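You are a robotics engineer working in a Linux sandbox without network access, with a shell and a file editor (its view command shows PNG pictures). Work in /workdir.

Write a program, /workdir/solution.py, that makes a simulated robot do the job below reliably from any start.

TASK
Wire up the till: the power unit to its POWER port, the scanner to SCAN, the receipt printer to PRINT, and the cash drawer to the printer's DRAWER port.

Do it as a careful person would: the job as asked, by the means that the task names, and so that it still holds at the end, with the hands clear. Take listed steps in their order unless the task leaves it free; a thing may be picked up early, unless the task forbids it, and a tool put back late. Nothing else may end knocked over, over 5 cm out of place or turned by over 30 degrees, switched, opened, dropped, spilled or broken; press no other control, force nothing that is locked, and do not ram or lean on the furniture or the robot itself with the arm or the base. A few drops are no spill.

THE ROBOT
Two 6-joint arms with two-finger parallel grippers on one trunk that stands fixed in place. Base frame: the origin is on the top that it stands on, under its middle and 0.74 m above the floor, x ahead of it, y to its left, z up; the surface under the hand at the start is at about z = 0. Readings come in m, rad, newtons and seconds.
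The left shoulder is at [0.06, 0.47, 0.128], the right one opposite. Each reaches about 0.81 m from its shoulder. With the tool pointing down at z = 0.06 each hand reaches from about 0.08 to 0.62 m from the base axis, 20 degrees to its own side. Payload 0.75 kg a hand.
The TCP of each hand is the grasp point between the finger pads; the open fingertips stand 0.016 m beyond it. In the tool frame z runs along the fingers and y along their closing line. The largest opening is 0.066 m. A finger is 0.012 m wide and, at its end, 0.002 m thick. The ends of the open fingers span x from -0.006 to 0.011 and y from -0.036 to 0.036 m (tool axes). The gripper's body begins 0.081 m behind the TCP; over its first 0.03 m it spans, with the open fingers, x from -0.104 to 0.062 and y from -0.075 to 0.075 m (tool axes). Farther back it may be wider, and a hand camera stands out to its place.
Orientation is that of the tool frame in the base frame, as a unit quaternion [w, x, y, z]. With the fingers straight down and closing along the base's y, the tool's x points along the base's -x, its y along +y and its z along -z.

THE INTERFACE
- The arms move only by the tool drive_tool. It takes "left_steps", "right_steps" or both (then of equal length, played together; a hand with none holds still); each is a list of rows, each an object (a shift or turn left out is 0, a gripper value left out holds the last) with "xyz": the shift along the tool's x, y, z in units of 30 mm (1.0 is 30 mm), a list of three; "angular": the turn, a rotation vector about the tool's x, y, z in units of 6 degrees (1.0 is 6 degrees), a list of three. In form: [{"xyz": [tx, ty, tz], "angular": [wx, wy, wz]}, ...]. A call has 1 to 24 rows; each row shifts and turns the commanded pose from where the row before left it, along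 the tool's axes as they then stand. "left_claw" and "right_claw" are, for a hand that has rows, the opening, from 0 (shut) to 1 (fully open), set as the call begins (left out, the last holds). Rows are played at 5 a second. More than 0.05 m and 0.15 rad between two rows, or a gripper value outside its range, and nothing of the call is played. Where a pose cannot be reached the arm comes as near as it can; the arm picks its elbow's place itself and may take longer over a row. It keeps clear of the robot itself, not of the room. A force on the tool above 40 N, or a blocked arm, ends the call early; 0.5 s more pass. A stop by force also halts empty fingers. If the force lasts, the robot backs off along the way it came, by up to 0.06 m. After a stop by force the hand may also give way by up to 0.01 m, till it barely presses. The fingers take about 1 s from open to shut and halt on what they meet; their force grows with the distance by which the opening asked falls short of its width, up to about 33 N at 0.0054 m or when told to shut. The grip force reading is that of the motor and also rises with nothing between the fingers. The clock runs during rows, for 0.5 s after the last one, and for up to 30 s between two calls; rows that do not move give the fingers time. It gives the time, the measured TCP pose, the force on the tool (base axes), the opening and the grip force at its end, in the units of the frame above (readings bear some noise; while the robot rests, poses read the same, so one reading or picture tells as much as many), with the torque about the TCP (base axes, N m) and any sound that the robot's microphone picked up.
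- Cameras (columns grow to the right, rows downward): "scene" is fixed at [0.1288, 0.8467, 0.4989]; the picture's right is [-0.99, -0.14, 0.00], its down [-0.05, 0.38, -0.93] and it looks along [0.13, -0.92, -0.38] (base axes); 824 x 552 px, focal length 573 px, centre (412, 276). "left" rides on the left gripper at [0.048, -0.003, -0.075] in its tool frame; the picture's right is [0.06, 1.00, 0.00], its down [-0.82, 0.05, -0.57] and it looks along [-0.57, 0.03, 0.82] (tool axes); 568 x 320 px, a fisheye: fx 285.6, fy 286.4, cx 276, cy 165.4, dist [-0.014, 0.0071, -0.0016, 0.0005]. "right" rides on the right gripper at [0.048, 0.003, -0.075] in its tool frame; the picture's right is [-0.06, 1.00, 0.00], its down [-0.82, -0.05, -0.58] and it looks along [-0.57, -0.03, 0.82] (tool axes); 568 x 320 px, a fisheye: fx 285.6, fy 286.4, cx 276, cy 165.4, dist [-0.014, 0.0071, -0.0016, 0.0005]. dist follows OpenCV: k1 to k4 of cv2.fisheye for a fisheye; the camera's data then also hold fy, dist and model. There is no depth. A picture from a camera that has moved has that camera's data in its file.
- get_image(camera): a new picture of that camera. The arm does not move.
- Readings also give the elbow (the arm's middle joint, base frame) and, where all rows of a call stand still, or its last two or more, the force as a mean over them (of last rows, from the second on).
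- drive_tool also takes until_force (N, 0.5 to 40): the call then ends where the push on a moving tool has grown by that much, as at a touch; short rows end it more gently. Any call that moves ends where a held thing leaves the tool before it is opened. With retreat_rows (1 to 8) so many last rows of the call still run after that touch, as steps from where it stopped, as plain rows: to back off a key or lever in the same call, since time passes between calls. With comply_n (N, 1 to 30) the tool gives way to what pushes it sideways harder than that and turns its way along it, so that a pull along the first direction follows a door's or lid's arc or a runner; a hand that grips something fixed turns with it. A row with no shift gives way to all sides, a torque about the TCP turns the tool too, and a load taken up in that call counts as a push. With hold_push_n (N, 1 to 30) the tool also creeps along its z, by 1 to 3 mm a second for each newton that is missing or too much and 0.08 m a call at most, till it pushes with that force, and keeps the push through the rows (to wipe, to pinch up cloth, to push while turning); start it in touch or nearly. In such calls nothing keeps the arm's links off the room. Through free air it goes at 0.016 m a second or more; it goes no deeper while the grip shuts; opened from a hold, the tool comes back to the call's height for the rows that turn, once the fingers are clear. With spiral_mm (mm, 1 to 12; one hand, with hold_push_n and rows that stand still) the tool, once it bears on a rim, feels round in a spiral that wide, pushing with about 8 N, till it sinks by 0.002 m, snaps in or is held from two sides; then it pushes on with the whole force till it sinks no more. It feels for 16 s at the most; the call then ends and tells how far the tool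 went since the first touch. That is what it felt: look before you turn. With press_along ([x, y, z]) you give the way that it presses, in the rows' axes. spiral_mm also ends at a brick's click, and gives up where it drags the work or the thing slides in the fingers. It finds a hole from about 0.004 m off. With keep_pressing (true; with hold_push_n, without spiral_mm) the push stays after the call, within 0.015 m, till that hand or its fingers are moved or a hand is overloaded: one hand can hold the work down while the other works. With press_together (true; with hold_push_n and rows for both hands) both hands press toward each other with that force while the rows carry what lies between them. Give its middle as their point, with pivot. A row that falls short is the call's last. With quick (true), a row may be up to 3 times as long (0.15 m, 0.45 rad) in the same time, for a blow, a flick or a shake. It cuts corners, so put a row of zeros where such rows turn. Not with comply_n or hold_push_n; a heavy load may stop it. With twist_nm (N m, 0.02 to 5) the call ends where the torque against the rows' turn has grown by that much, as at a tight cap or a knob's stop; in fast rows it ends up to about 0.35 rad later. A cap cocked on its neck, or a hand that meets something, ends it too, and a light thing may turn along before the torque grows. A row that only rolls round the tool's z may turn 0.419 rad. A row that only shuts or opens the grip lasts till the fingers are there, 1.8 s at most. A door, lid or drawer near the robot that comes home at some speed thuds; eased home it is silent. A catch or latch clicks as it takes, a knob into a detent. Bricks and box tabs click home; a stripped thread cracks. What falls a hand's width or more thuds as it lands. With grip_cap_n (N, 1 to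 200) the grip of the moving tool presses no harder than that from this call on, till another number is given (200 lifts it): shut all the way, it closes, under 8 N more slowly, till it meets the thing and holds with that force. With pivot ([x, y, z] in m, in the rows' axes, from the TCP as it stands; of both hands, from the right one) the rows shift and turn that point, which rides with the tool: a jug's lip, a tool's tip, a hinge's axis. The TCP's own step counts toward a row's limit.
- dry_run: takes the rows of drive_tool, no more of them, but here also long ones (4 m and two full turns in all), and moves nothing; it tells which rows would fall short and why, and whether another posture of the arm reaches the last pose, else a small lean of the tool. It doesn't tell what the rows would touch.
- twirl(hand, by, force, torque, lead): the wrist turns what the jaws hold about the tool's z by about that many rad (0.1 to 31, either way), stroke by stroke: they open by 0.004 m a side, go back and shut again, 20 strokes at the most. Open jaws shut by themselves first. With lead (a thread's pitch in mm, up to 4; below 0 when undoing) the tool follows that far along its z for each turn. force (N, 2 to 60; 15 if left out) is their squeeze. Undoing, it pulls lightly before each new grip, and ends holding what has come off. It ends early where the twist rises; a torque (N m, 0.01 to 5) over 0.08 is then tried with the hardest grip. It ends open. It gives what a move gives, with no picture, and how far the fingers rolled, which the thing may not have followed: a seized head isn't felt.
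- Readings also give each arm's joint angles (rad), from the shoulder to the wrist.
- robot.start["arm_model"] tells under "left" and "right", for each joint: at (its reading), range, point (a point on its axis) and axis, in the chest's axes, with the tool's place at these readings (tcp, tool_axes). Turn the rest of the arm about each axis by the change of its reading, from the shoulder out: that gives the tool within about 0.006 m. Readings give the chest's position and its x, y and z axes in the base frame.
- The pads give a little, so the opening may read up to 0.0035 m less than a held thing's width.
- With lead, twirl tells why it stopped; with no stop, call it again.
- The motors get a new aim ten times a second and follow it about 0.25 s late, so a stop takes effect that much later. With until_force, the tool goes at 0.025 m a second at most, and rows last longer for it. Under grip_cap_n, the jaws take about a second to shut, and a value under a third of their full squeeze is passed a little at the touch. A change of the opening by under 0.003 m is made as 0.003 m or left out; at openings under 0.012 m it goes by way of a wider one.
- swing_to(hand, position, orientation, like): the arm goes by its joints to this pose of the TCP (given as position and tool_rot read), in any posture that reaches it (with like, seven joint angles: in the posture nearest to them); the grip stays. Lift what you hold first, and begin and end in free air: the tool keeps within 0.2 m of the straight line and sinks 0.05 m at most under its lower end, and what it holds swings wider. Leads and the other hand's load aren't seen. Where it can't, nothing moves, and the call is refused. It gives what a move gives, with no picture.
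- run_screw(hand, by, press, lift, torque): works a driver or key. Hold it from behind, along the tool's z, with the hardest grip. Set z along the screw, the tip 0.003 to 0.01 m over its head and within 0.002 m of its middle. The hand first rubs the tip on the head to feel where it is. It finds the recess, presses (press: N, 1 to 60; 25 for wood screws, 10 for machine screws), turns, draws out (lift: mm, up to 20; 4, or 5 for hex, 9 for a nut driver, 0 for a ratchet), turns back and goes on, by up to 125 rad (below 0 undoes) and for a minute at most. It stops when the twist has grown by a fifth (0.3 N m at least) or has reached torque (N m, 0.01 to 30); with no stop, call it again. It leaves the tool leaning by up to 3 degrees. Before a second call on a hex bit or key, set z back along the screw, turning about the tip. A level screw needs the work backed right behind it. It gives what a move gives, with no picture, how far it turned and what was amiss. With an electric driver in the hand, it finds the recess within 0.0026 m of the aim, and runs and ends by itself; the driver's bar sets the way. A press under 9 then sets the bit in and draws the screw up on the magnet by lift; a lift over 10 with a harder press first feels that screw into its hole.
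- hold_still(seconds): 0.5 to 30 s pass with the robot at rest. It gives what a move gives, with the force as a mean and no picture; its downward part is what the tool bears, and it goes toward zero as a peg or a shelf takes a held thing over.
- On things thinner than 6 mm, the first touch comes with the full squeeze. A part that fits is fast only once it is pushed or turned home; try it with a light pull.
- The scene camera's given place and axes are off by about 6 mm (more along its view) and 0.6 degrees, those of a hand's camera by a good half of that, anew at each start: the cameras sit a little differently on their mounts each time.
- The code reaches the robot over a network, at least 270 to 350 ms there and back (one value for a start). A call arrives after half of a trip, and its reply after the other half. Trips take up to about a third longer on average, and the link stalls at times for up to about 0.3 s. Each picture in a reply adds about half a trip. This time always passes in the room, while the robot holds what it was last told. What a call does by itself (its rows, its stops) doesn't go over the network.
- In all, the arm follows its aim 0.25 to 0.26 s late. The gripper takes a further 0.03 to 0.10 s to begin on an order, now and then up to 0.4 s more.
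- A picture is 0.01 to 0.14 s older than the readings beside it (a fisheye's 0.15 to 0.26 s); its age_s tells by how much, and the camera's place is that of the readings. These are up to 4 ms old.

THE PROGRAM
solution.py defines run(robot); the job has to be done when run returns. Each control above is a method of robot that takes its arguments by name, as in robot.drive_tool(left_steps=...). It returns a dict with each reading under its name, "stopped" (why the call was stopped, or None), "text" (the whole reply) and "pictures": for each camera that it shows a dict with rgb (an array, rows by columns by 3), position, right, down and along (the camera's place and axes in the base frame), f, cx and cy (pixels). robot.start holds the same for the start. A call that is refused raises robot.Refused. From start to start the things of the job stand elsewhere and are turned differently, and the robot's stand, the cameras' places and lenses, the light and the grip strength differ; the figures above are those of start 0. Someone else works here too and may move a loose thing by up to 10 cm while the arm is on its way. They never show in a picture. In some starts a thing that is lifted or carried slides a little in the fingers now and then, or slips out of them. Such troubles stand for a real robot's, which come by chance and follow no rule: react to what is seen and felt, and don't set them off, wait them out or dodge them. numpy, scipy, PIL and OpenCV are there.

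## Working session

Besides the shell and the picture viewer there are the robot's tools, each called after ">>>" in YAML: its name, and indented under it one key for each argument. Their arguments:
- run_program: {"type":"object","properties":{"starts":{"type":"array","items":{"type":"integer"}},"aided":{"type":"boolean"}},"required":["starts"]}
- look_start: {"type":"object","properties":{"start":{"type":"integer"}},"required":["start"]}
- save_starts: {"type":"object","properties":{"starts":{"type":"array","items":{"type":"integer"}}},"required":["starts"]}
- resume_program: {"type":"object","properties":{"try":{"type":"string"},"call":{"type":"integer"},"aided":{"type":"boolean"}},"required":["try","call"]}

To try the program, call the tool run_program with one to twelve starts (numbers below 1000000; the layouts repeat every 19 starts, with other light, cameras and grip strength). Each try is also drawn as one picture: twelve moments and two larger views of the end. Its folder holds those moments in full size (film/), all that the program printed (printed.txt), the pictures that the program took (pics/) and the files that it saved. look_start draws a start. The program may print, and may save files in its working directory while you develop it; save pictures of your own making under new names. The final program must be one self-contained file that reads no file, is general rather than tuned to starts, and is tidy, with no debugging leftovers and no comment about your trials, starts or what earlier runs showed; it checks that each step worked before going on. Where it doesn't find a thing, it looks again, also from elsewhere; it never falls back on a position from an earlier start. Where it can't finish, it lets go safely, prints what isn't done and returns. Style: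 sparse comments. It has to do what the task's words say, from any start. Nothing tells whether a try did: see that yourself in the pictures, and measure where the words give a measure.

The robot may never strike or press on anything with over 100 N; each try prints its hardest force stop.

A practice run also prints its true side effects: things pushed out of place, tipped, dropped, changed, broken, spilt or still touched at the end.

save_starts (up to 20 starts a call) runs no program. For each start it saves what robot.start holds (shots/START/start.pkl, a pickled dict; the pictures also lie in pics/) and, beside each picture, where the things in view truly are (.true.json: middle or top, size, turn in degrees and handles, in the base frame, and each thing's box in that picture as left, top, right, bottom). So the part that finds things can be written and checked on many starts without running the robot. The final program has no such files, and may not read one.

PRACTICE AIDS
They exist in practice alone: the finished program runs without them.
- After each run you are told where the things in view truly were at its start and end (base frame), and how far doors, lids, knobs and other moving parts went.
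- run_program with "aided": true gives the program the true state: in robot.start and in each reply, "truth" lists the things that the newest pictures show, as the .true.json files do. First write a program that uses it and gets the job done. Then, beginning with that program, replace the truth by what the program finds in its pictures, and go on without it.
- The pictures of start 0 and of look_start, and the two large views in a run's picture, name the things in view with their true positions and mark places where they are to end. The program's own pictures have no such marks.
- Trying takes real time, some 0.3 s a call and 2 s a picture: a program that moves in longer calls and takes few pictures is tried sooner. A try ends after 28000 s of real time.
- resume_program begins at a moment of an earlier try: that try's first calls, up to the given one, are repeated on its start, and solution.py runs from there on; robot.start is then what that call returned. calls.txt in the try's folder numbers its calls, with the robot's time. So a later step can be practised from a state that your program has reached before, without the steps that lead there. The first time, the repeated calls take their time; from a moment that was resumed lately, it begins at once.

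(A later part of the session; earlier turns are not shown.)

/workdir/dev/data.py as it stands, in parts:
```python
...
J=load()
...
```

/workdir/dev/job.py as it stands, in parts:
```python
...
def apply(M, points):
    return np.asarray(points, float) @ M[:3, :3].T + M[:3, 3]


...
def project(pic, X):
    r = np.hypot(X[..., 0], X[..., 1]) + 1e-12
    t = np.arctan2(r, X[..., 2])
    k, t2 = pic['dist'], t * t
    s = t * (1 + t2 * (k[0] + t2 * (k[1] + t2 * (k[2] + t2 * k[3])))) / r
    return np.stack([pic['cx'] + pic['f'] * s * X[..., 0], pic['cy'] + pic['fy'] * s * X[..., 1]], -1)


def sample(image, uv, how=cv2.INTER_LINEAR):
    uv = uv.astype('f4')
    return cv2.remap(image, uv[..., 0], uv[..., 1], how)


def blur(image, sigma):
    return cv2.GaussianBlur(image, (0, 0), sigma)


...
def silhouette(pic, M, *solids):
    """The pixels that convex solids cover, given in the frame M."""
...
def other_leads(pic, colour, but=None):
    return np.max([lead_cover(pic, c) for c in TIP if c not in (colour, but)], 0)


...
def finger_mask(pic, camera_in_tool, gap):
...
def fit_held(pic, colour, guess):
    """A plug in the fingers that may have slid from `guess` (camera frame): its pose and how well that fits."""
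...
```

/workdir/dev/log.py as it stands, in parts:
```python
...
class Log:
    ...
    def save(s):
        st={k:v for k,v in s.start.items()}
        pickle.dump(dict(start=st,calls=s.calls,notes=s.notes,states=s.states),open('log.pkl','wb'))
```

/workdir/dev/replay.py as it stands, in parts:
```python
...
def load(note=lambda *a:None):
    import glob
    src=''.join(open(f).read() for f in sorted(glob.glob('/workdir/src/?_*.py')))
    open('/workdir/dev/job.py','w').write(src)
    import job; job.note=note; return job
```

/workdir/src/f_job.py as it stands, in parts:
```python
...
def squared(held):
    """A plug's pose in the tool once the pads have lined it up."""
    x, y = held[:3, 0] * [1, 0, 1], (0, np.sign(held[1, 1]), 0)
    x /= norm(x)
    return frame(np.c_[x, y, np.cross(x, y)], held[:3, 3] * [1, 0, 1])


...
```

```bash
cd /workdir && sed -n 560,966p solution.py
```

```text
# ---------------------------------------------------------------- the arms
UPPER_ARM, FOREARM, HAND = np.array([0.05955, 0, 0.3]), 0.3, 0.1997
JOINT_LOW = np.array([-3.0, -1.75, 0.5, -2.95, 0.2, -2.98])
JOINT_HIGH = np.array([3.0, 1.18, 3.03, 2.95, 2.13, 2.98])
STIFFNESS = np.array([65, 250, 200, 70, 100, 50.0])
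# A joint at rest in free air is never farther than this from its aim.
MOST_LAG = np.array([16, 28, 30, 22, 20, 22]) / 1000
ERROR_SPREAD = np.array([15, 10, 10, 50, 20, 60, 3.5, 3.5, 3.5, 4, 4, 4]) / 1000
OPEN = 0.066

# Outline of the hand in tool axes (mm); the fingers' y is counted from their inner face.
FINGER = np.array([(-4, 2, 16), (8, 2, 16), (-11, 8, 0), (14, 8, 0), (-17, 14, -15), (20, 14, -15),
                   (-24, 20, -28), (26, 20, -28), (0, 22, -30), (-30, 26, -42), (32, 26, -42), (0, 27, -45),
                   (-22, 28, -60), (22, 28, -60)]) / 1000
PALM = np.array([(x, y, z) for y in range(-76, 77, 19) for x, z in ((-30, -100), (30, -100), (-20, -80), (20, -80))]
                + [(x, y, -80) for y in (-76, 76) for x in (-10, 0, 10)]
                + [(x, y, z) for y in (-22, 0, 22) for x, z in ((-112, -122), (-104, -108), (-95, -95), (-62, -110))]
                + [(55, 0, -75), (63, 0, -87)] + [(x, 0, z) for x in (-10, 10) for z in (0, -12, -24)]) / 1000


class Arm:
    """Kinematics of one arm, with what has been learnt of its errors."""

    def __init__(self, name, start):
        self.name = name
        self.side = 1 if name == 'right' else -1
        self.shoulder = np.array([0.06, -0.47 * self.side, 0.128])
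        self.errors = np.zeros(12)
        self.read(start)
        self.aim = self.q.copy()
        self.slack = np.zeros(6)
        self.mount = inv(self.forward(self.q)) @ camera_pose(start['pictures'][name])
        self.eye = None
        self.held = None

    def read(self, reply):
        R = Rotation.from_quat(np.roll(reply[self.name + '_tool_rot'], -1)).as_matrix()
        self.q = self.inverse(frame(R, reply[self.name + '_position']))
        if self.q is None:
            self.q = np.delete(reply[self.name + '_joint angles'], 2)
        self.force = np.array(reply[self.name + '_ft_force'])
        self.gap = reply[self.name + '_finger_gap']

    def links(self, q):
        upper = rot(2, self.side * q[0]) @ rot(1, q[1])
        fore = upper @ rot(1, q[2])
        elbow = self.shoulder + upper @ UPPER_ARM
        wrist = elbow + FOREARM * fore[:, 2]
        R = fore @ rot(2, self.side * q[3]) @ rot(1, q[4]) @ rot(2, self.side * q[5])
        return frame(R, wrist + HAND * R[:, 2]), wrist, elbow, self.shoulder + UPPER_ARM[2] * upper[:, 2]

    def forward(self, q):
        return self.links(q)[0]

    def inverse(self, M):
        w = M[:3, 3] - HAND * M[:3, 2] - self.shoulder
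        r, d, upper = np.hypot(w[0], w[1]), norm(w), norm(UPPER_ARM)
        cosine = (upper ** 2 + d ** 2 - FOREARM ** 2) / (2 * upper * d)
        if abs(cosine) > 1:
            return None
        azimuth, a = np.arctan2(w[1], w[0]), np.arctan2(r, w[2]) - np.arccos(cosine)
        lift = a - np.arctan2(UPPER_ARM[0], UPPER_ARM[2])
        fore = np.arctan2(r - upper * np.sin(a), w[2] - upper * np.cos(a))
        W = (rot(2, azimuth) @ rot(1, fore)).T @ M[:3, :3]
        return np.array([self.side * azimuth, lift, fore - lift, self.side * np.arctan2(W[1, 2], W[0, 2]),
                         np.arccos(np.clip(W[2, 2], -1, 1)), self.side * np.arctan2(W[2, 1], -W[2, 0])])

    def tool(self, q=None):
        """Where the tool truly is, now or at other joint readings."""
        return self.forward((self.q if q is None else q) + self.errors[:6])

    def camera(self, q, errors):
        return self.forward(q + errors[:6]) @ self.mount @ from_vector(errors[6:])

    def camera_in_tool(self):
        return self.mount @ from_vector(self.errors[6:])

    def rates(self, q):
        """The tool's shift and turn in base axes for each joint."""
        back = frame(self.forward(q)[:3, :3].T)
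        return jacobian(lambda v: to_vector(self.forward(v) @ back), q)[1]

    def sticking(self):
        """How far each joint's aim can run ahead before the joint follows."""
        return np.array([4, 2 + 20 * norm((self.links(self.q)[1] - self.shoulder)[:2]), 7, 2.5, 2.2, 4]) / 1000

    def joints_for(self, M, leeway=0.0):
        """The joint readings that truly put the tool at M, or None."""
        q = self.inverse(M)
        if q is not None:
            q = q - self.errors[:6]
            if np.all(q > JOINT_LOW - leeway) and np.all(q < JOINT_HIGH + leeway):
                return q
        return None

    def numbers(self, M):
        """The arguments of tool_pose for M, with the yaw counted the way the wrist turns."""
        yaw, lean, tilt = Rotation.from_matrix(M[:3, :3] @ np.diag([-1.0, 1, -1])).as_euler('ZXY', degrees=True)
        x, y, _ = apply(M, (0, 0, -HAND)) - self.shoulder
        return np.r_[M[:3, 3], yaw + 360 * round((np.degrees(np.arctan2(y, x)) - yaw) / 360), -tilt, lean]

    def line(self, start, goal, step):
        """Joint readings along a straight move of the tool, or None."""
        a, b = self.numbers(start), self.numbers(goal)
        count = int(max(norm(b[:3] - a[:3]) / step, norm(b[3:] - a[3:]) / (220 * step))) + 1
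        path = [self.joints_for(tool_pose(*n), 0.03) for n in np.linspace(a, b, count + 1)]
        if any(q is None for q in path) or abs(np.diff(path, axis=0)).max() > 0.6:
            return None
        return path[1:]

    def swing(self, a, b):
        """Joint readings evenly between a and b, close enough to be rows."""
        poses = [self.forward(q) for q in np.linspace(a, b, 7)]
        steps = np.array([to_vector(inv(A) @ B) for A, B in zip(poses, poses[1:])])
        count = int(6 * max(norm(steps[:, :3], axis=1).max() / 0.035, norm(steps[:, 3:], axis=1).max() / 0.13)) + 1
        return list(np.linspace(a, b, count + 1)[1:])

    def rows(self, start, path):
        poses = [self.forward(q) for q in [start] + list(path)]
        steps = [to_vector(inv(A) @ B) for A, B in zip(poses, poses[1:])]
        return [{'xyz': list(v[:3] / 0.03), 'angular': list(v[3:] / np.radians(6))} for v in steps]

    def shape(self, q, gap):
        """Balls that cover the arm: centres and radii. The hand's outline comes first."""
        M, wrist, elbow, top = self.links(q + self.errors[:6])
        finger = FINGER + [0, gap / 2, 0]
        hand = apply(M, np.vstack([finger, finger * [1, -1, 1], PALM]))
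        fore = np.vstack([apply(M, [(0, 0, -0.125), (0, 0, -0.165)]), np.linspace(wrist, elbow, 7)])
        across = 0.045 * rot(2, self.side * q[0])[:, 1]
        beam = [top + across, top - across, elbow + across, elbow - across]
        return np.vstack([hand, fore, beam]), np.r_[np.zeros(len(hand)), np.full(len(fore), 0.037), np.full(4, 0.013)]


# ---------------------------------------------------------------- moving and looking
# What stands on the counter, in the row frame (mm): x from, x to, y from, y to, height.
FURNITURE = np.array([
    (0, 130, 270, 350, 82), (0, 100, 153, 237, 80), (14, 90, 163, 227, 171), (25, 80, 160, 230, 182),
    (0, 250, -110, 110, 78), (95, 250, -135, 135, 335),
    (0, 180, -275, -145, 96), (15, 160, -267, -153, 118), (0, 300, -498, -312, 92),
    (65, 400, 345, 700, 330), (-400, 400, 505, 800, 90), (-900, 900, -900, -670, 2000)]) / 1000
MAST_TOP = np.array([-0.27, 0, 0.5])
PARKED = {'left': (0.23, 0.42, 0.24, -20), 'right': (0.30, -0.45, 0.22, 0)}
# Views of the faces for learning an arm's errors: row x and y, height, yaw, tilt, lean.
SURVEY = {
    'left': [(-0.10, -0.06, 0.08, -25, 25, 10), (-0.10, 0, 0.08, 25, 40, 0), (-0.12, 0, 0.10, 65, 25, 0),
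             (-0.09, 0.195, 0.08, 15, 35, -15), (-0.07, 0.29, 0.08, 0, 22, 0), (-0.12, 0.15, 0.10, -65, 25, 0)],
    'right': [(-0.10, -0.03, 0.08, 25, 40, 0), (-0.12, -0.2, 0.10, 65, 25, 0), (-0.08, -0.177, 0.07, 0, 35, 15),
              (-0.06, -0.34, 0.07, 0, 35, 0), (-0.10, -0.243, 0.08, -20, 25, -15), (-0.12, -0.2, 0.10, -65, 25, 0)]}


def off_mast(points):
    """The distance of each point from the axis of the robot's mast."""
    along = np.clip(points @ MAST_TOP / (MAST_TOP @ MAST_TOP), 0, 1)
    return norm(points - np.outer(along, MAST_TOP), axis=1)


class Trouble(Exception):
    """A step did not work."""


class NotFound(Trouble):
    """A search of the whole counter showed nothing."""


class Rig:
    """Both arms in front of the devices: safe moves, pictures, and calibration."""

    def __init__(self, robot):
        self.robot = robot
        self.left, self.right = self.arms = Arm('left', robot.start), Arm('right', robot.start)
        self.row = shift(0.28, 0.075, PORT_HEIGHT)
        self.views = []
        self.whites = {}
        self.seated = {}
        self.snapped = False
        self.bumps = 0

    def other(self, arm):
        return self.left if arm is self.right else self.right

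    def port(self, name):
        return self.row @ shift(y=PORTS[name][0] / 1000)

    def clearance(self, arm, q, gap):
        """The arm's distance from the furniture, the hand's height, and its distance from the robot's body."""
        centres, radii = arm.shape(q, gap)
        x, y, _ = apply(inv(self.row), centres).T[:, :, None]
        plugs = [np.array((-42, 0, PORTS[port][0] - 9, PORTS[port][0] + 9, 40)) / 1000 for port in self.seated]
        x0, x1, y0, y1, top = np.vstack([FURNITURE, *plugs]).T
        out = np.stack([np.maximum(x0 - x, x - x1), np.maximum(y0 - y, y - y1), centres[:, 2:] - top])
        room = (norm(np.maximum(out, 0), axis=0) + np.minimum(out.max(0), 0)).min(1) - radii
        hand = centres[radii == 0]
        base = norm(hand - np.minimum(arm.shoulder, hand * [0, 0, 1] + [9, 9, 0]), axis=1).min() - 0.085
        return np.array([room.min(), hand[:, 2].min(), min(base, (off_mast(centres) - radii).min() - 0.03)])

    def is_furnished(self, place):
        x, y, _ = apply(inv(self.row), place)
        return any(x0 < x < x1 and y0 - 0.02 < y < y1 + 0.02 for x0, x1, y0, y1, _ in FURNITURE)

    def shows_robot(self, pic, place):
        """Whether the mast or an arm's foot is what a picture shows at a place on the counter."""
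        sight = np.linspace(place, pic['camera'][:3, 3], 40)
        return off_mast(sight).min() < 0.04 or any(norm((place - arm.shoulder)[:2]) < 0.105 for arm in self.arms)

    def is_clear(self, arm, path, gap, room, floor):
        return path is not None and all(np.all(self.clearance(arm, q, gap) > (room, floor, 0)) for q in path)

    def is_apart(self, arm, q, other_q):
        """Whether the two arms keep their distance."""
        (a, r), (b, s) = arm.shape(q, 0.027), self.other(arm).shape(other_q, 0.027)
        return (norm(a[:, None] - b, axis=-1) - r[:, None] - s).min() > 0.022

    def accepts(self, arm, path):
        """Whether the robot itself would take this path; it is asked only near its own body."""
        if min(self.clearance(arm, q, OPEN)[2] for q in path) > 0.06:
            return True
        path = arm.swing(arm.aim, path[0]) + list(path)
        path = [path[round(i)] for i in np.linspace(len(path) - 1, 0, min(len(path), 24))[::-1]]
        try:
            return 'fall short' not in self.robot.dry_run(**{arm.name + '_steps': arm.rows(arm.aim, path)})['text']
        except self.robot.Refused:
            return False

    def play(self, arm, aims, gap=None, rest=1):
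        """Sends the arm through these joint aims."""
        aims = [q for a, b in zip([arm.aim] + aims, aims) for q in arm.swing(a, b)] + [(aims or [arm.aim])[-1]] * rest
        for i in range(0, len(aims), 24):
            order = {arm.name + '_steps': arm.rows(arm.aim, aims[i:i + 24])}
            if gap is not None:
                order[arm.name + '_claw'] = gap / OPEN
            try:
                reply = self.robot.drive_tool(**order)
            except self.robot.Refused as refusal:
                raise Trouble(f'a move was refused: {refusal}')
            self.snapped |= 'snap' in reply['text']
            band = arm.sticking()
            for q in aims[i:i + 24]:
                arm.slack, arm.aim = np.clip(arm.slack + q - arm.aim, -band, band), q
            for each in self.arms:
                each.read(reply)
            if reply['stopped'] or 'out of reach' in reply['text']:
                self.bumps += bool(reply['stopped'])
                for each in self.arms if reply['stopped'] else [arm]:
                    each.aim, each.slack = each.q.copy(), np.zeros(6)
                raise Trouble(reply['stopped'] or 'a pose was out of reach')

    def glide(self, arm, goal, step=0.008):
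        """A short straight move that allows for the joints' sticking."""
        path = arm.line(arm.tool(), goal, step)
        if path is None:
            raise Trouble('a pose was out of reach')
        change = path[-1] - arm.q
        loosen = (arm.sticking() * np.sign(change) - arm.slack) * np.clip(abs(change) / 0.012, 0, 1)
        self.play(arm, [arm.aim + loosen + q - arm.q for q in path])

    def creep(self, arm, step, run_up=0.0):
        """Shifts the aim slowly; a run-up from behind first takes up the joints' sticking."""
        M = arm.forward(arm.aim)
        if run_up:
            poses = [shift(*step) @ shift(-run_up * part) @ M for part in (1, 1, 0.72, 0.5, 0.32, 0.18, 0.09, 0.04, 0)]
        else:
            poses = [shift(*step * part) @ M for part in (0.45, 0.75, 0.92, 1)]
        aims = [arm.inverse(P) for P in poses]
        if any(q is None for q in aims):
            raise Trouble('a pose was out of reach')
        self.play(arm, aims, rest=0)

    def route(self, arm, goal, gap=OPEN):
        """The legs of a free move to the tool pose `goal`, or None. After a bump it takes wider ways."""
        def escapes(q):
            wide = 0.05 * min(self.bumps, 3)
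            found = [(wide, [q])]
            for x, z in ((0, 0.05), (-0.05, 0.05), (0, 0.12), (-0.07, 0.12), (0, 0.2)):
                via = arm.joints_for(shift(x, 0, z) @ arm.tool(q))
                if via is not None and abs(via - q).max() < 1.5:
                    found.append((abs(np.hypot(x, z) - wide), [q, via]))
            return found

        end = arm.joints_for(goal)
        if end is None or not self.is_clear(arm, [end], gap, 0.004, 0.005):
            return None
        least = np.minimum(self.clearance(arm, arm.aim, gap), self.clearance(arm, end, gap)) - 0.002
        least = np.minimum(least, (0.018, 0.05, 0.01))
        hub = arm.joints_for(tool_pose(0.24, -0.14 * arm.side, 0.16, 30 * arm.side, 10))
        parked = arm.joints_for(tool_pose(*PARKED[arm.name]))
        middles = (0, []), (0.3, [hub]), (0.5, [parked]), (0.7, [parked, hub]), (0.7, [hub, parked])
        choices = [(a + b + c, up + middle + down[::-1])
                   for (a, up), (b, down), (c, middle) in itertools.product(escapes(arm.aim), escapes(end), middles)]
        other, asked = self.other(arm), 0
        for _, stops in sorted(choices, key=lambda choice: choice[0]):
            legs = [arm.swing(a, b) for a, b in zip(stops, stops[1:])]
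            path = sum(legs, [])
            if (all(np.all(self.clearance(arm, q, gap) > least) for q in path)
                    and (other.held is None or all(self.is_apart(arm, q, other.q) for q in path))):
                if self.accepts(arm, path):
                    return legs
                asked += 1
                if asked == 3:
                    break
        return None

    def travel(self, arm, goal, gap=OPEN):
        """Parks the other arm, unless it holds a plug, and makes a free move if there is a way."""
        if self.other(arm).held is None:
            self.park(self.other(arm))
        legs = self.route(arm, goal, gap)
        if legs is None:
            return False
        if arm.gap > gap + 0.002:
            self.play(arm, [], gap, rest=3)
        for leg in legs:
            self.play(arm, leg, gap if leg is legs[-1] else None, rest=leg is legs[-1])
        if arm.gap < gap - 0.002:
            self.play(arm, [], gap, rest=3)
        # The aim is reckoned by adding up rows, which drifts.
        arm.aim = np.clip(arm.aim, arm.q - MOST_LAG, arm.q + MOST_LAG)
        return True

    def park(self, arm):
        goal = tool_pose(*PARKED[arm.name])
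        if norm(arm.tool()[:3, 3] - goal[:3, 3]) > 0.04:
            for leg in self.route(arm, goal) or []:
                self.play(arm, leg, rest=0)

    def look(self, arm):
        pic = dict(self.robot.get_image(camera=arm.name)['pictures'][arm.name])
        q = arm.inverse(camera_pose(pic) @ inv(arm.mount))
        pic['q'] = arm.q if q is None else q
        pic['camera'] = arm.camera(pic['q'], arm.errors)
        pic['gray'] = pic['rgb'][..., :2].astype('f4').mean(-1)
        pic['free'] = 1 - finger_mask(pic, arm.camera_in_tool(), arm.gap)
        uv, seen = from_above(pic, np.arange(0.05, self.row[0, 3] - 0.01, 0.005), np.arange(-0.45, 0.45, 0.005), 0)
        counter = sample(pic['rgb'], uv)[seen].astype('f4')
        if len(counter) > 200:
            self.whites[arm] = np.median(counter[counter.sum(1) >= np.median(counter.sum(1))], 0)
        white = self.whites.get(arm, np.percentile(pic['rgb'], 85, axis=(0, 1)))
        pic['balanced'] = blur(pic['rgb'] * (170 / white).astype('f4'), 0.6)
        return pic

    def learn(self, arm=None, pic=None, fit=None):
        """Adds a view of the faces, and fits the row's place and the arms' errors to all views."""
        if fit:
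            spread = 2 * inv(fit[1] + np.diag(np.repeat([0.02, 0.06], 3) ** -2.0))
            spread += np.diag(np.repeat([0.0007, 0.003], 3) ** 2)
            self.views.append((arm, pic['q'], fit[0], np.linalg.cholesky(inv(spread)).T))

        def unpack(v):
            return frame(rot(2, v[3]), v[:3]), {self.left: v[4:16], self.right: v[16:]}

        def misses(v):
            row, errors = unpack(v)
            out = [weight @ to_vector(inv(row @ seen) @ a.camera(q, errors[a])) for a, q, seen, weight in self.views]
            out += [(errors[a][6:9] - a.eye) / 0.0007 for a in self.arms if a.eye is not None]
            out += [(v[2:4] - (PORT_HEIGHT, 0)) / (0.0005, 0.005), v[4:] / np.tile(ERROR_SPREAD, 2)]
            return np.concatenate(out)

        v = np.r_[self.row[:3, 3], np.radians(heading(self.row)), self.left.errors, self.right.errors]
        n = 6 * len(self.views)
        for turn in range(6):
            r, J = jacobian(misses, v)
            w = np.ones(len(r))
            if turn > 1:
                w[:n] = np.repeat((1 + (r[:n].reshape(-1, 6) ** 2).sum(1) / 25) ** -0.5, 6)
            v = v - np.linalg.lstsq(J * w[:, None], r * w, rcond=None)[0]
        self.row, errors = unpack(v)
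        for each in self.arms:
            each.errors = errors[each]

    def find_eye(self, arm, pics):
        """Measures where the camera sits against the open fingers, which stay dark in all pictures."""
        brightest = np.sort([pic['balanced'].mean(-1) for pic in pics], 0)[-2 if len(pics) > 5 else -1]
        points, tangents = [], []
        for side in (1, -1):
            corners = finger_outline(side, OPEN)
            for k, span in enumerate(((0.62, 0.97, 14), (0.15, 0.85, 8), (0.04, 0.3, 14))):
                points += list(corners[k] + np.outer(np.linspace(*span), corners[k + 1] - corners[k]))
                tangents += [side * (corners[k + 1] - corners[k])] * span[2]
        points, tangents = np.array(points), np.array(tangents)

        def outline(pic, M):
            return points, *with_normals(pic, M, points, tangents)

        M, _, share = fit_outline(dict(pics[0], balanced=np.dstack([brightest] * 3)), inv(arm.mount),
                                  np.repeat((0.004, 0.002), 3), outline, 'black', (24, 12, 6, 3, 2))
        if share > 0.7:
            arm.eye = to_vector(inv(arm.mount) @ inv(M))[:3]
            self.learn()

    def calibrate(self, arm):
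        """Finds the till with this arm's camera, then learns the arm's errors from several views."""
        for y, z, yaw in ((0.08, 0.14, 5), (0.02, 0.12, 0), (0.13, 0.12, 0), (0.05, 0.17, 15), (-0.05, 0.13, 10)):
            if self.travel(arm, tool_pose(0.2, y - 0.04 * arm.side, z, yaw * arm.side, 25)):
                pic = self.look(arm)
                fit = search_till(pic, pic['camera'])
                if fit and fit[2] >= 18:
                    break
        else:
            raise Trouble('the till was not found')
        self.learn(arm, pic, fit)
        pics = [pic]
        for x, y, z, *angles in SURVEY[arm.name]:
            if self.travel(arm, tool_pose(self.row[0, 3] + x, self.row[1, 3] + y, z, *angles)):
                pics.append(self.look(arm))
                fit = locate_camera(pics[-1], inv(self.row) @ pics[-1]['camera'], 20, (0.02, 0.06))
                if fit and fit[2] >= 14:
                    self.learn(arm, pics[-1], fit)
        self.find_eye(arm, pics)
```

```bash
cd /workdir/dev && for f in data.py log.py hook.py holds.py pulls.py final.py ed.py mont.py; do echo "=== $f"; cat $f; done; ls ../runs | sed 's/_start.*//' | uniq -c | tr '\n' ' '; ls ../runs/*/notes.txt | sed 's/.*runs.//;s/.notes.txt//' | tr '\n' ' '
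```

```text
=== data.py
import sys,os,pickle,glob; sys.path.insert(0,'/workdir/dev')
from replay import *
import hook,cv2
J=load()
def states(run):
    L=pickle.load(open(f'/workdir/runs/{run}/log.pkl','rb'))
    if 'states' not in L:
        from log import Log
        t=open(f'/workdir/runs/{run}/solution.py').read(); G0={}; exec(t[:t.index('\nimport sys,time')],G0)
        G={'note':lambda *a:None}; exec(G0['SOURCE'],G); R=Log(Replay(run)); hook.attach(G,lambda:R)
        try: G['run'](R)
        except End as e: print('end',e)
        L['states']=R.states; pickle.dump(L,open(f'/workdir/runs/{run}/log.pkl','wb'))
    return L
def picture(L,i):
    s=L['states'][i]; r=L['calls'][i-1][2]; pic=dict(r['pictures'][s['arm']]); pic.update(camera=s['camera'],q=s['q'])
    pic['gray']=pic['rgb'][...,:2].astype('f4').mean(-1); pic['free']=1-J.finger_mask(pic,s['eye'],s['gap'])
    w=s['white'] if s['white'] is not None else np.percentile(pic['rgb'],85,axis=(0,1))
    pic['balanced']=J.blur(pic['rgb']*(170/w).astype('f4'),0.6); pic['truth']=r.get('truth'); return pic,s
def draw(pic,Ms,scale=3,centre=None,half=70):
    im=np.clip(pic['balanced'][...,::-1],0,255).astype('u1'); im=(255*(im/255)**.6).astype('u1'); im=cv2.resize(im,None,fx=scale,fy=scale,interpolation=cv2.INTER_CUBIC)
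    for M,c in Ms:
        _,uv,_=J.plug_outline(pic,J.inv(pic['camera'])@M)
        for p in uv: cv2.circle(im,tuple(((p+.5)*scale).astype(int).tolist()),1,c,-1)
    if centre is not None:
        u=(J.project(pic,J.apply(J.inv(pic['camera']),centre))+.5)*scale
        im=cv2.getRectSubPix(im,(2*half*scale,2*half*scale),tuple(map(float,u)))
    return im[::-1,::-1].copy()
class Fake:
    class Refused(Exception): pass
    def __init__(s,st): s.start=st
    def dry_run(s,**k): return {'text':''}
def job_at(run,call):
    L=states(run); job=J.Job(Fake(L['start']))
    r=next(c[2] for c in L['calls'][:call][::-1] if c[0]=='drive_tool')
    for a in job.arms: a.read(r); a.aim=a.q.copy()
    for i,s in L['states'].items():
        if i>call: break
        a=getattr(job,s['arm']); a.errors=s['errors']; a.held=s['held']; job.row=s['row']; job.seated=s['seated']
        if s['held'] is not None: job.pictures=[]
        elif s['caller']=='scan': job.pictures.append(picture(L,i)[0])
    job.pictures=job.pictures[-4:]
    for pic in job.pictures: pic['plugs']={c:J.find_plugs(pic,c,job.row[0,3]-.003) for c in J.TIP}
    return job,L
=== log.py
import pickle
class Log:
    """Wraps the robot and records everything."""
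    def __init__(s,robot): s._r=robot; s.start=robot.start; s.Refused=robot.Refused; s.calls=[]; s.notes=[]; s.states={}
    def __getattr__(s,n):
        f=getattr(s._r,n)
        def g(**k):
            r=f(**k); c=dict(r)
            if 'pictures' in c: c['pictures']={a:dict(b) for a,b in c['pictures'].items()}
            s.calls.append((n,k,c)); return r
        return g
    def save(s):
        st={k:v for k,v in s.start.items()}
        pickle.dump(dict(start=st,calls=s.calls,notes=s.notes,states=s.states),open('log.pkl','wb'))
=== hook.py
import numpy as np
def attach(G,get):
    look=G['Rig'].look
    def wrapped(self,arm):
        pic=look(self,arm); R=get()
        R.states[len(R.calls)]=dict(arm=arm.name,q=pic['q'],camera=pic['camera'],gap=arm.gap,eye=arm.camera_in_tool(),row=self.row.copy(),white=self.whites.get(arm),
            held=None if arm.held is None else arm.held.copy(),errors=arm.errors.copy(),mount=arm.mount,seated=dict(self.seated),caller=__import__('sys')._getframe(1).f_code.co_name)
        return pic
    G['Rig'].look=wrapped
=== holds.py
import glob,re,numpy as np
num=lambda s:[float(x) for x in re.findall(r'-?\d+\.?\d*(?:e-?\d+)?',s)]
for f in sorted(glob.glob('../runs/0[234]*_start*/notes.txt')):
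    run=f.split('/')[2]
    if 35<int(run[:3])<47 or int(run[:3])>47 or int(run[:3])<28: continue
    L=open(f).read().split('\n'); g=None
    gaps=[num(' '.join(l.split(' ')[2:]))[2] for l in L if l.split(' ')[1:2]==['hold'] and len(l.split(' '))>4]
    for i,l in enumerate(L):
        w=l.split(' ')
        if len(w)<2: continue
        if w[1]=='grasp': g=(w[2],w[3],num(' '.join(w[5:]).replace('inf','99')))
        if w[1]=='hold' and g:
            v=num(' '.join(w[2:]))
            if len(v)>2 and .016<v[2]<.0185:
                ev=[]
                for m in L[i+1:]:
                    u=m.split(' ')
                    if len(u)>1 and u[1]=='options': break
                    if len(u)>1 and u[1]=='TROUBLE': ev.append('T:'+' '.join(u[2:7]))
                    if len(u)>1 and u[1]=='press' and u[2]=='0': ev.append('p')
                print(run,w[0],g[0],g[1],'skew %d tilt/lean'%(g[2][5]-g[2][3]),g[2][6:],'hold',v,'median',np.median(gaps),ev)
=== pulls.py
import glob,re,numpy as np
num=lambda s:[float(x) for x in re.findall(r'-?\d+\.?\d*(?:e-?\d+)?',s)]
for f in sorted(glob.glob('../runs/0[2345]*_start*/notes.txt')):
    run=f.split('/')[2]
    if 36<int(run[:3])<47 or 47<int(run[:3])<57: continue
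    L=open(f).read().split('\n'); g=None; p=None; sn=None; side=set()
    for i,l in enumerate(L):
        w=l.split(' ')
        if len(w)<2: continue
        if w[1]=='grasp': g=(w[2],w[3],num(' '.join(w[5:]).replace('inf','99'))); sn=None
        if w[1]=='snag': sn=num(' '.join(w[2:]))[0]
        if w[1]=='pinch': p=num(' '.join(w[2:]))
        if w[1]=='SIDE' and g[0] not in side: side.add(g[0]); print(run,w[0],'  FIRST SIDE',g[:2])
        if w[1]=='hold' and g:
            v=num(' '.join(w[2:]))
            if len(v)>2 and .013<v[2]<.0145 and g[0] not in side: side.add(g[0]); print(run,w[0],'  FIRST SIDE',g[:2])
        if w[1] in('pull','aside') and g and g[0] not in side:
            s=num(' '.join(w[2:])); nxt=None; ng=None
            for m in L[i+1:]:
                u=m.split(' ')
                if len(u)>2 and u[1]=='grasp' and ng is None: ng=(u[3],num(' '.join(u[5:]).replace('inf','99'))[:5])
                if len(u)>2 and u[1]=='hold': nxt=num(' '.join(u[2:])); break
            h=np.radians(g[2][3]); d=np.array(s[:2])-g[2][:2]; back=-(d[0]*np.cos(h)+d[1]*np.sin(h)); lat=-d[0]*np.sin(h)+d[1]*np.cos(h)
            print(run,'L%d'%(int(run[9:])%19),w[0],w[1],g[0],g[1],'cost',g[2][4],'snag',sn,'len',p and p[1],'back %d lat %d turn %d'%(back,lat,s[3]-g[2][3]),'->',ng and (ng[0],ng[1][4]),nxt and nxt[2:3])
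=== final.py
"""Builds the self-contained program from src, without the notes."""
import ast,glob,sys
src=''.join(open(f).read() for f in sorted(glob.glob('/workdir/src/?_*.py')))
lines=src.split('\n'); drop=set()
for n in ast.walk(ast.parse(src)):
    if isinstance(n,ast.Expr) and isinstance(n.value,ast.Call) and getattr(n.value.func,'id','')=='note':
        a=n.value.args
        if a and getattr(a[0],'value','')=='TROUBLE':
            lines[n.lineno-1]=' '*n.col_offset+"print(f'Setback: {trouble}')"
        else: drop|=set(range(n.lineno-1,n.end_lineno))
out='\n'.join(l for i,l in enumerate(lines) if i not in drop).rstrip('\n')+'\n'
compile(out,'solution','exec'); assert 'note(' not in out
open(sys.argv[1] if len(sys.argv)>1 else '/workdir/solution.py','w').write(out)
print(len(out.split('\n')),'lines; longest',max(map(len,out.split('\n'))))
=== ed.py
class Ed:
    def __init__(s,f): s.f='/workdir/src/'+f; s.s=open(s.f).read()
    def __enter__(s): return s
    def __exit__(s,t,*a):
        if t is None: open(s.f,'w').write(s.s)
    def rep(s,a,b):
        assert a in s.s,a
        s.s=s.s.replace(a,b,1)
    def between(s,a,b,new):
        i=s.s.index(a); j=s.s.index(b,i); s.s=s.s[:i]+new+s.s[j:]
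=== mont.py
import pickle, cv2, numpy as np, json
for g,ss in enumerate([range(0,6),range(6,12),range(12,19)]):
    ims=[]
    for s in ss:
        d=pickle.load(open(f'shots/{s}/start.pkl','rb'))
        im=d['pictures']['scene']['rgb'][...,::-1].copy()
        im=cv2.resize(im,(824,552))
        cv2.putText(im,str(s),(10,30),0,1,(0,255,255),2)
        ims.append(im)
    while len(ims)%2: ims.append(ims[0]*0)
    cv2.imwrite(f'view/m{g}.jpg',np.vstack([np.hstack(ims[i:i+2]) for i in range(0,len(ims),2)]))
for s in range(19):
    d=pickle.load(open(f'shots/{s}/start.pkl','rb'))
    p=d['pictures']['scene']
    print(s,p['position'],p['f'],p['rgb'].shape,d['left_position'],d['right_position'],d['pictures']['left']['f'],d['pictures']['left']['rgb'].shape)
    T={}
    for c in ['scene','left','right']:
        for t in json.load(open(f'shots/{s}/pics/000_{c}.true.json'))['things']:
            if 'plug' in t['name']: T[(t['name'],tuple(t['centre']))]=t
    print('   ',' | '.join(f"{t['name'][:3]} {t['centre'][0]:.3f},{t['centre'][1]:.3f} {t['yaw']:.0f} L{t['size'][2]}" for t in T.values()))
      1 030      12 031      12 032      12 033      12 034      12 035      12 036       1 037       1 038       1 039       1 040       1 041       1 042       1 043       1 044       1 045       1 046      12 047       1 048       1 049       1 050       1 051       1 052       1 053       1 054       1 055       1 056       8 057       1 058       1 059       1 060       1 061       1 062      12 063       1 064       1 065       1 066       1 067      12 068       1 069      12 070       1 071       1 072      12 073       1 074       1 075 030_start87 031_start100 031_start101 031_start102 031_start104 031_start106 031_start107 031_start110 031_start136 031_start94 031_start95 031_start96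 031_start97 032_start103 032_start105 032_start108 032_start109 032_start111 032_start114 032_start118 032_start119 032_start120 032_start121 032_start125 032_start155 033_start122 033_start123 033_start124 033_start126 033_start127 033_start128 033_start129 033_start130 033_start174 033_start193 033_start212 033_start231 035_start144 035_start146 035_start148 035_start151 035_start153 035_start154 035_start159 035_start161 035_start165 035_start167 035_start170 035_start180 037_start189 038_start189 039_start189 040_start189 041_start189 042_start189 043_start189 044_start189 045_start189 046_start189 047_start145 047_start147 047_start149 047_start150 047_start160 047_start163 047_start171 047_start175 047_start176 047_start177 047_start208 047_start288 048_start208 049_start146 050_start208 051_start123 052_start123 053_start189 054_start208 055_start208 056_start208 057_start227 057_start246 057_start265 057_start284 057_start303 057_start322 057_start341 057_start360 058_start322 059_start208 060_start146 061_start189 062_start322 064_start410 067_start402 068_start143 068_start307 068_start326 068_start345 068_start379 068_start412 068_start413 068_start414 068_start415 068_start416 068_start417 068_start418 
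```

```bash
cd /workdir && sed -n 255,300p runs/070_start421/calls.txt | sed 's/drive_tool/d/;s/get_image/IMG/' | tr '\n' ';'; echo; ls runs/070_start421/pics | grep png | sed -n 55,110p | tr '\n' ' '; grep -n "note(" src/f_job.py
```

```text
255 415.2 s dry_run;256 415.8 s dry_run;257 416.1 s dry_run;258 416.4 s dry_run;259 416.8 s dry_run;260 417.1 s dry_run;261 417.4 s dry_run;262 417.8 s dry_run;263 418.1 s dry_run;264 418.5 s dry_run;265 418.8 s dry_run;266 419.1 s dry_run;267 419.4 s dry_run;268 419.8 s dry_run;269 420.1 s dry_run;270 420.5 s dry_run;271 420.8 s dry_run;272 421.2 s dry_run;273 421.5 s dry_run;274 421.9 s dry_run;275 422.2 s dry_run;276 422.5 s dry_run;277 422.9 s dry_run;278 423.2 s dry_run;279 423.6 s dry_run;280 423.9 s dry_run;281 425.9 s d;282 427.6 s d;283 429.2 s d;284 430.6 s d;285 432.2 s d;286 434.5 s d;287 435.9 s d;288 437.7 s d;289 440.1 s d;290 441.9 s d;291 443.7 s d;292 445.6 s d;293 446.8 s d;294 450.5 s d;295 451.9 s d;296 452.2 s IMG;297 453.9 s dry_run;298 455.2 s d;299 457.8 s d;300 459.2 s d;
224_left.png 226_left.png 228_left.png 235_left.png 242_left.png 248_left.png 251_left.png 253_left.png 266_left.png 268_left.png 271_left.png 274_left.png 335_left.png 340_left.png 346_left.png 398_left.png 403_left.png 408_left.png 413_left.png 423_left.png 434_left.png 438_left.png 443_left.png 449_left.png 458_left.png 468_left.png 473_left.png 478_left.png 483_left.png 508_left.png 512_left.png 516_left.png 521_left.png 525_left.png 530_left.png 535_left.png 541_left.png 550_left.png 557_left.png 562_left.png 564_left.png 566_left.png 581_left.png 588_right.png 592_right.png 597_right.png 604_left.png 611_right.png 616_right.png 622_right.png 631_right.png 637_right.png 643_right.png 645_right.png 647_right.png 660_right.png 266:                note('pinch',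 _, length, site[:3, 3] * 1000, heading(site), arm.numbers(M)[3:])
288:            note('descent', (arm.tool() - grasp)[:3, 3] * 1000, arm.force)
295:        note('gap', arm.gap)
310:        note('hover', moved * 1000, share)
322:        note('held', arm.gap, to_vector(inv(arm.held) @ eye @ M) * 1000, support)
334:        note('hold', support, foreign, arm.gap, slid)
377:            note('face', to_vector(inv(camera) @ fit[0]) * 1000, fit[2])
391:            note('tip', to_vector(tip()) * 1000)
398:            note('tip', to_vector(tip()) * 1000)
424:                note('stop', force, tip()[:3, 3] * 1000, self.snapped)
427:            note('press', force, now * 1000, arm.force, self.snapped)
460:                note('port', port)
538:                note('aside', spot[:3, 3] * 1000, heading(spot))
563:                    note('pull', spot[:3, 3] * 1000, heading(spot))
568:                        note('pulling', arm.gap, arm.force)
590:                    note('meeting', giver.name, M[:3, 3] * 1000, heading(M), roll)
603:        note('offered', to_vector(inv(plug) @ pic['camera'] @ M) * 1000, count, share)
622:            note('giver', giver.name, cost, giver.numbers(grasp)[3:])
670:        note('options', [(round(c, 1), a.name[0], M[:2, 3].round(3).tolist(), round(heading(M)), p) for c, a, M, p in options])
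676:        note('grasp', colour, port, arm.name, plug[:3, 3] * 1000, heading(plug), cost, None if grasp is None else arm.numbers(grasp)[3:])
679:            note('snag', beyond)
689:            note('SIDE')
709:            note('TROUBLE', trouble)
724:                note('TROUBLE', trouble)
744:                note('TROUBLE', trouble)
753:        note('calib', job.row[:3, 3] * 1000, [(a.errors * 1000).round() for a in job.arms], [a.eye for a in job.arms])
```

```bash
cd /workdir && cat src/?_*.py > dev/job.py && cd dev && cat replay.py | head -40 && cat > hc1.py <<'E'
from data import *
from multiprocessing import Pool
def one(run):
    out=[]
    try: L=pickle.load(open(f'/workdir/runs/{run}/log.pkl','rb'))
    except Exception as e: return out
    for i,s in L.get('states',{}).items():
        if s['caller']!='check_hold': continue
        g=[n for n in L['notes'] if n.split(' ')[1]=='grasp' and int(n.split(' ')[0][1:-1])<=i]
        h=[n for n in L['notes'] if n.split(' ')[1]=='hold' and int(n.split(' ')[0][1:-1])==i]
        if not g: continue
        r=L['calls'][i-1][2]
        out.append(dict(run=run,i=i,s=s,colour=g[-1].split(' ')[2],pic=dict(r['pictures'][s['arm']]),note=h[0] if h else ''))
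    return out
runs=sorted(f.split('/')[3] for f in glob.glob('/workdir/runs/*/log.pkl'))
runs=[r for r in runs if int(r[:3])>=28]
with Pool(4) as p: D=sum(p.map(one,runs),[])
print(len(runs),len(D)); pickle.dump(D,open('/tmp/holds.pkl','wb'))
E
nproc; free -g | head -2; df -h /tmp /workdir | tail -2; time python3 hc1.py
```

```text
"""Replays a log against the current source as long as the calls agree in kind."""
import sys,pickle,numpy as np,time
np.set_printoptions(suppress=True,precision=1,linewidth=200)
class End(BaseException): pass
class Replay:
    class Refused(Exception): pass
    def __init__(s,run,upto=10**9):
        s.L=pickle.load(open(f'/workdir/runs/{run}/log.pkl','rb')); s.start=s.L['start']; s.i=0; s.upto=min(upto,len(s.L['calls']))
    def __getattr__(s,n):
        def g(**k):
            if s.i>=s.upto or s.L['calls'][s.i][0]!=n: raise End(f'{s.i} {n}')
            s.i+=1; return s.L['calls'][s.i-1][2]
        return g
def load(note=lambda *a:None):
    import glob
    src=''.join(open(f).read() for f in sorted(glob.glob('/workdir/src/?_*.py')))
    open('/workdir/dev/job.py','w').write(src)
    import job; job.note=note; return job
2
               total        used        free      shared  buff/cache   available
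Mem:               3           0           3           0           0           3
/dev/vda        252G   13G   70G  15% /
/dev/vda        252G   13G   70G  15% /
107 799
real	0m5.008s
user	0m2.670s
sys	0m3.158s
```

```bash
cd /workdir/dev && cat > hc2.py <<'E'
from data import *
D=pickle.load(open('/tmp/holds.pkl','rb'))
def mk(d):
    s=d['s']; pic=dict(d['pic']); pic.update(camera=s['camera'],q=s['q'])
    pic['gray']=pic['rgb'][...,:2].astype('f4').mean(-1); pic['free']=1-J.finger_mask(pic,s['eye'],s['gap'])
    w=s['white'] if s['white'] is not None else np.percentile(pic['rgb'],85,axis=(0,1))
    pic['balanced']=J.blur(pic['rgb']*(170/w).astype('f4'),0.6); return pic
if __name__=='__main__':
    for d in D:
        s=d['s']; pic=mk(d); c=d['colour']
        if s['gap']<0.012 or s['held'] is None: d['skip']=1; continue
        M,sup=J.fit_held(pic,c,J.inv(s['eye'])@s['held'])
        held=s['eye']@M if sup>=10 else s['held']
        d['held']=held; d['sup']=sup
        between=J.silhouette(pic,pic['camera']@J.inv(s['eye'])@held,0.8*J.BOX)&pic['free']
        d['old']=J.other_leads(pic,c)[between>0].sum()/(between.sum()+1)
    pickle.dump([d for d in D if 'skip' not in d],open('/tmp/holds2.pkl','wb'))
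E
time python3 hc2.py
cat > hc3.py <<'E'
from data import *
from hc2 import mk
D=pickle.load(open('/tmp/holds2.pkl','rb'))
def lines(pic,eye,held):
    x,y=np.meshgrid(np.linspace(-0.012,0.012,25),np.linspace(-0.007,0.007,9))
    return J.project(pic,J.apply(J.inv(eye)@J.squared(held),np.stack([x,y,0*x+0.007],-1)))
for d in D:
    pic=mk(d); uv=lines(pic,d['s']['eye'],d['held'])
    v=J.sample(J.other_leads(pic,d['colour'])*pic['free'],uv)
    d['new']=v.mean(1).max(); d['uv']=uv
D=[d for d in D if d['s']['gap']>0.015]
D.sort(key=lambda d:-d['new'])
print(len(D),np.histogram([d['new'] for d in D],[0,.01,.03,.06,.1,.15,.2,.3,.5,1.01])[0])
tiles=[]
for d in D[:48]:
    pic=mk(d); im=np.clip(pic['balanced'][...,::-1],0,255).astype('u1'); im=(255*(im/255)**.6).astype('u1')
    for p in d['uv'][[0,-1]][:,::3].reshape(-1,2): cv2.circle(im,tuple(p.round().astype(int).tolist()),1,(0,255,0),-1)
    t=im[20:220,185:385].copy()
    cv2.putText(t,'%s:%d'%(d['run'].replace('_start','/'),d['i']),(2,12),0,.45,(255,0,255),1)
    cv2.putText(t,'n%.2f o%.2f g%.1f s%d'%(d['new'],d['old'],d['s']['gap']*1000,d['sup']),(2,194),0,.45,(0,255,255),1); tiles.append(t)
cv2.imwrite('/workdir/view/hc3.png',np.vstack([np.hstack(tiles[i:i+8]) for i in range(0,48,8)]))
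E
python3 hc3.py
```

```text
761 [671  30  22  16   3   9   2   2   6]
real	0m49.784s
user	0m48.434s
sys	0m1.511s
```

View /workdir/view/hc3.png

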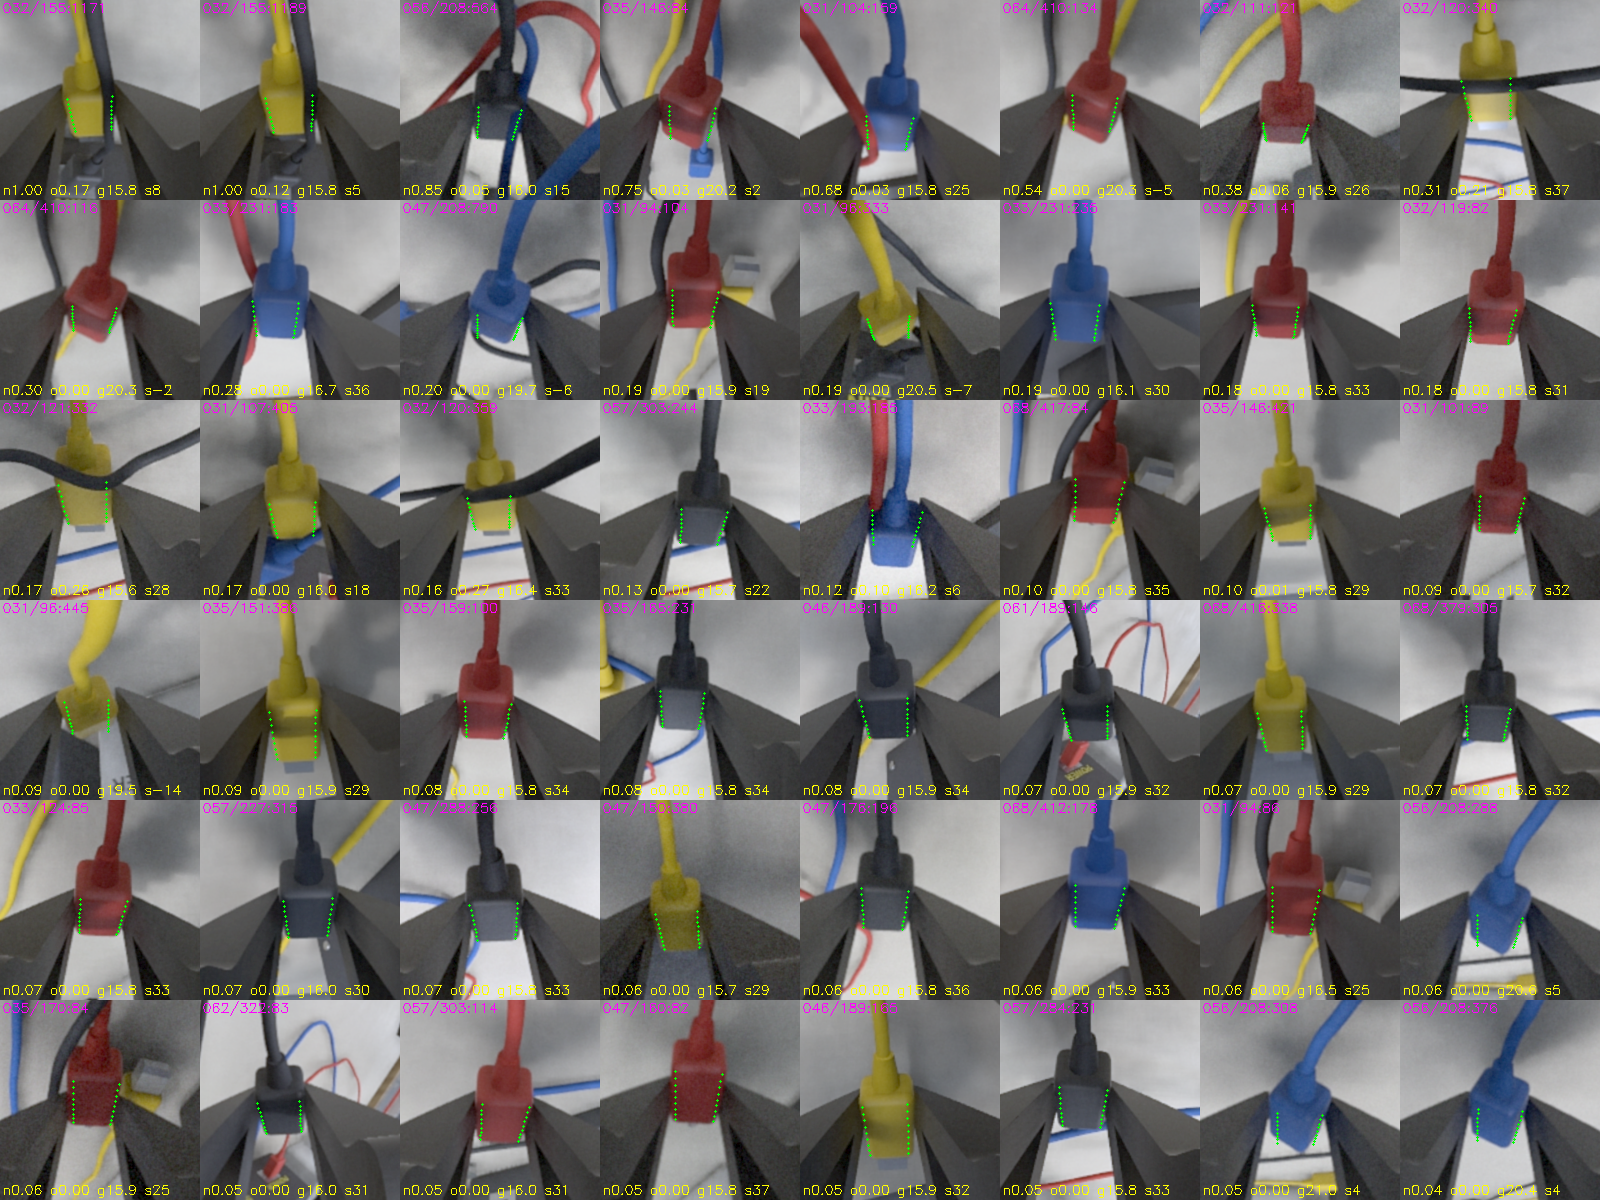

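```bash
cd /workdir && python3 - <<'E'
from PIL import Image, ImageDraw
fs=['266_left','268_left','271_left','274_left','335_left','340_left']
ims=[Image.open(f'runs/070_start421/pics/{f}.png').convert('RGB') for f in fs]
w,h=ims[0].size
S=Image.new('RGB',(w*3,h*2))
for i,(f,im) in enumerate(zip(fs,ims)):
    im=im.point(lambda v:int(255*(v/255)**0.6))
    ImageDraw.Draw(im).text((5,5),f,fill=(255,0,0))
    S.paste(im,((i%3)*w,(i//3)*h))
S.save('view/s421.png')
E
grep -h "pulling" runs/0[4-6]*/notes.txt | awk '{print $3}' | sort -n | uniq -c | tr '\n' ' '; echo; grep -h -B6 "pull " runs/068*/notes.txt | head -0; for r in runs/0[4-6]*/notes.txt; do awk -v r=$r '$2=="pull"{p=1} p&&$2=="gap"{printf "%s ",$3; p=0}' $r; done
```

```text
      4 0       4 0.0004       4 0.0008       2 0.001       4 0.0011       6 0.0012       4 0.0013       4 0.0015      16 0.0016      28 0.0017      37 0.0018      46 0.0019      43 0.002      45 0.0021      40 0.0022      20 0.0023      17 0.0025      32 0.0026      38 0.0027      18 0.0028      35 0.0029       7 0.003      15 0.0031       6 0.0032       1 0.0037       4 0.0041       3 0.0043 
0.0021 0.0018 0.0018 0.0029 0.0019 0.0026 0.0028 0.0021 0.0029 0.0023 0.0018 0.003 0.0022 0.002 0.0018 0.0023 0.0027 0.0017 0.0019 0.0015 0.0019 0.0019 0.0017 0.0006 0.0021 0.0021 0.0029 0.0027 0.0019 0.0017 0.0019 0.0011 0.0029 0.002 0.002 0.0029 0.0017 0.0021 0.0023 0.0021 0.0019 0.0019 0.0021 0.0029 0.0012 0.002 0.0027 0.0019 0.003 0.0022 0.0027 0.002 0.0022 0.002 0.0022 0.0023 0.0026 0.0023 0.0026 0.0022 0.0026 0.0022 0.0026 0.0014 0.0032 0.0043 0.002 0.002 0.0031 0.0043 0.0029 0.0031 0.0032 0.0019 0.0025 0.0019 0.0025 0.0028 0.002 0.0023 0.0027 0.0022 0.0022 0.0031 0.0019 0.0021 0.0021 0.0026 0.0029 0.0021 0.0029 0.0022 0.0026 0.0026 0.0023 0.0027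 0.0013 0.0027 0.0019 0.0021 0.0025 0.0022 0.0022 0.002 0.0025 0.0025 0.0027 0.002 0.0027 0.0023 0.0032 0.003 0.0026 0 0.0018 0.0016 0.0023 0.0031 0.0018 0.0025 0.0028 
```

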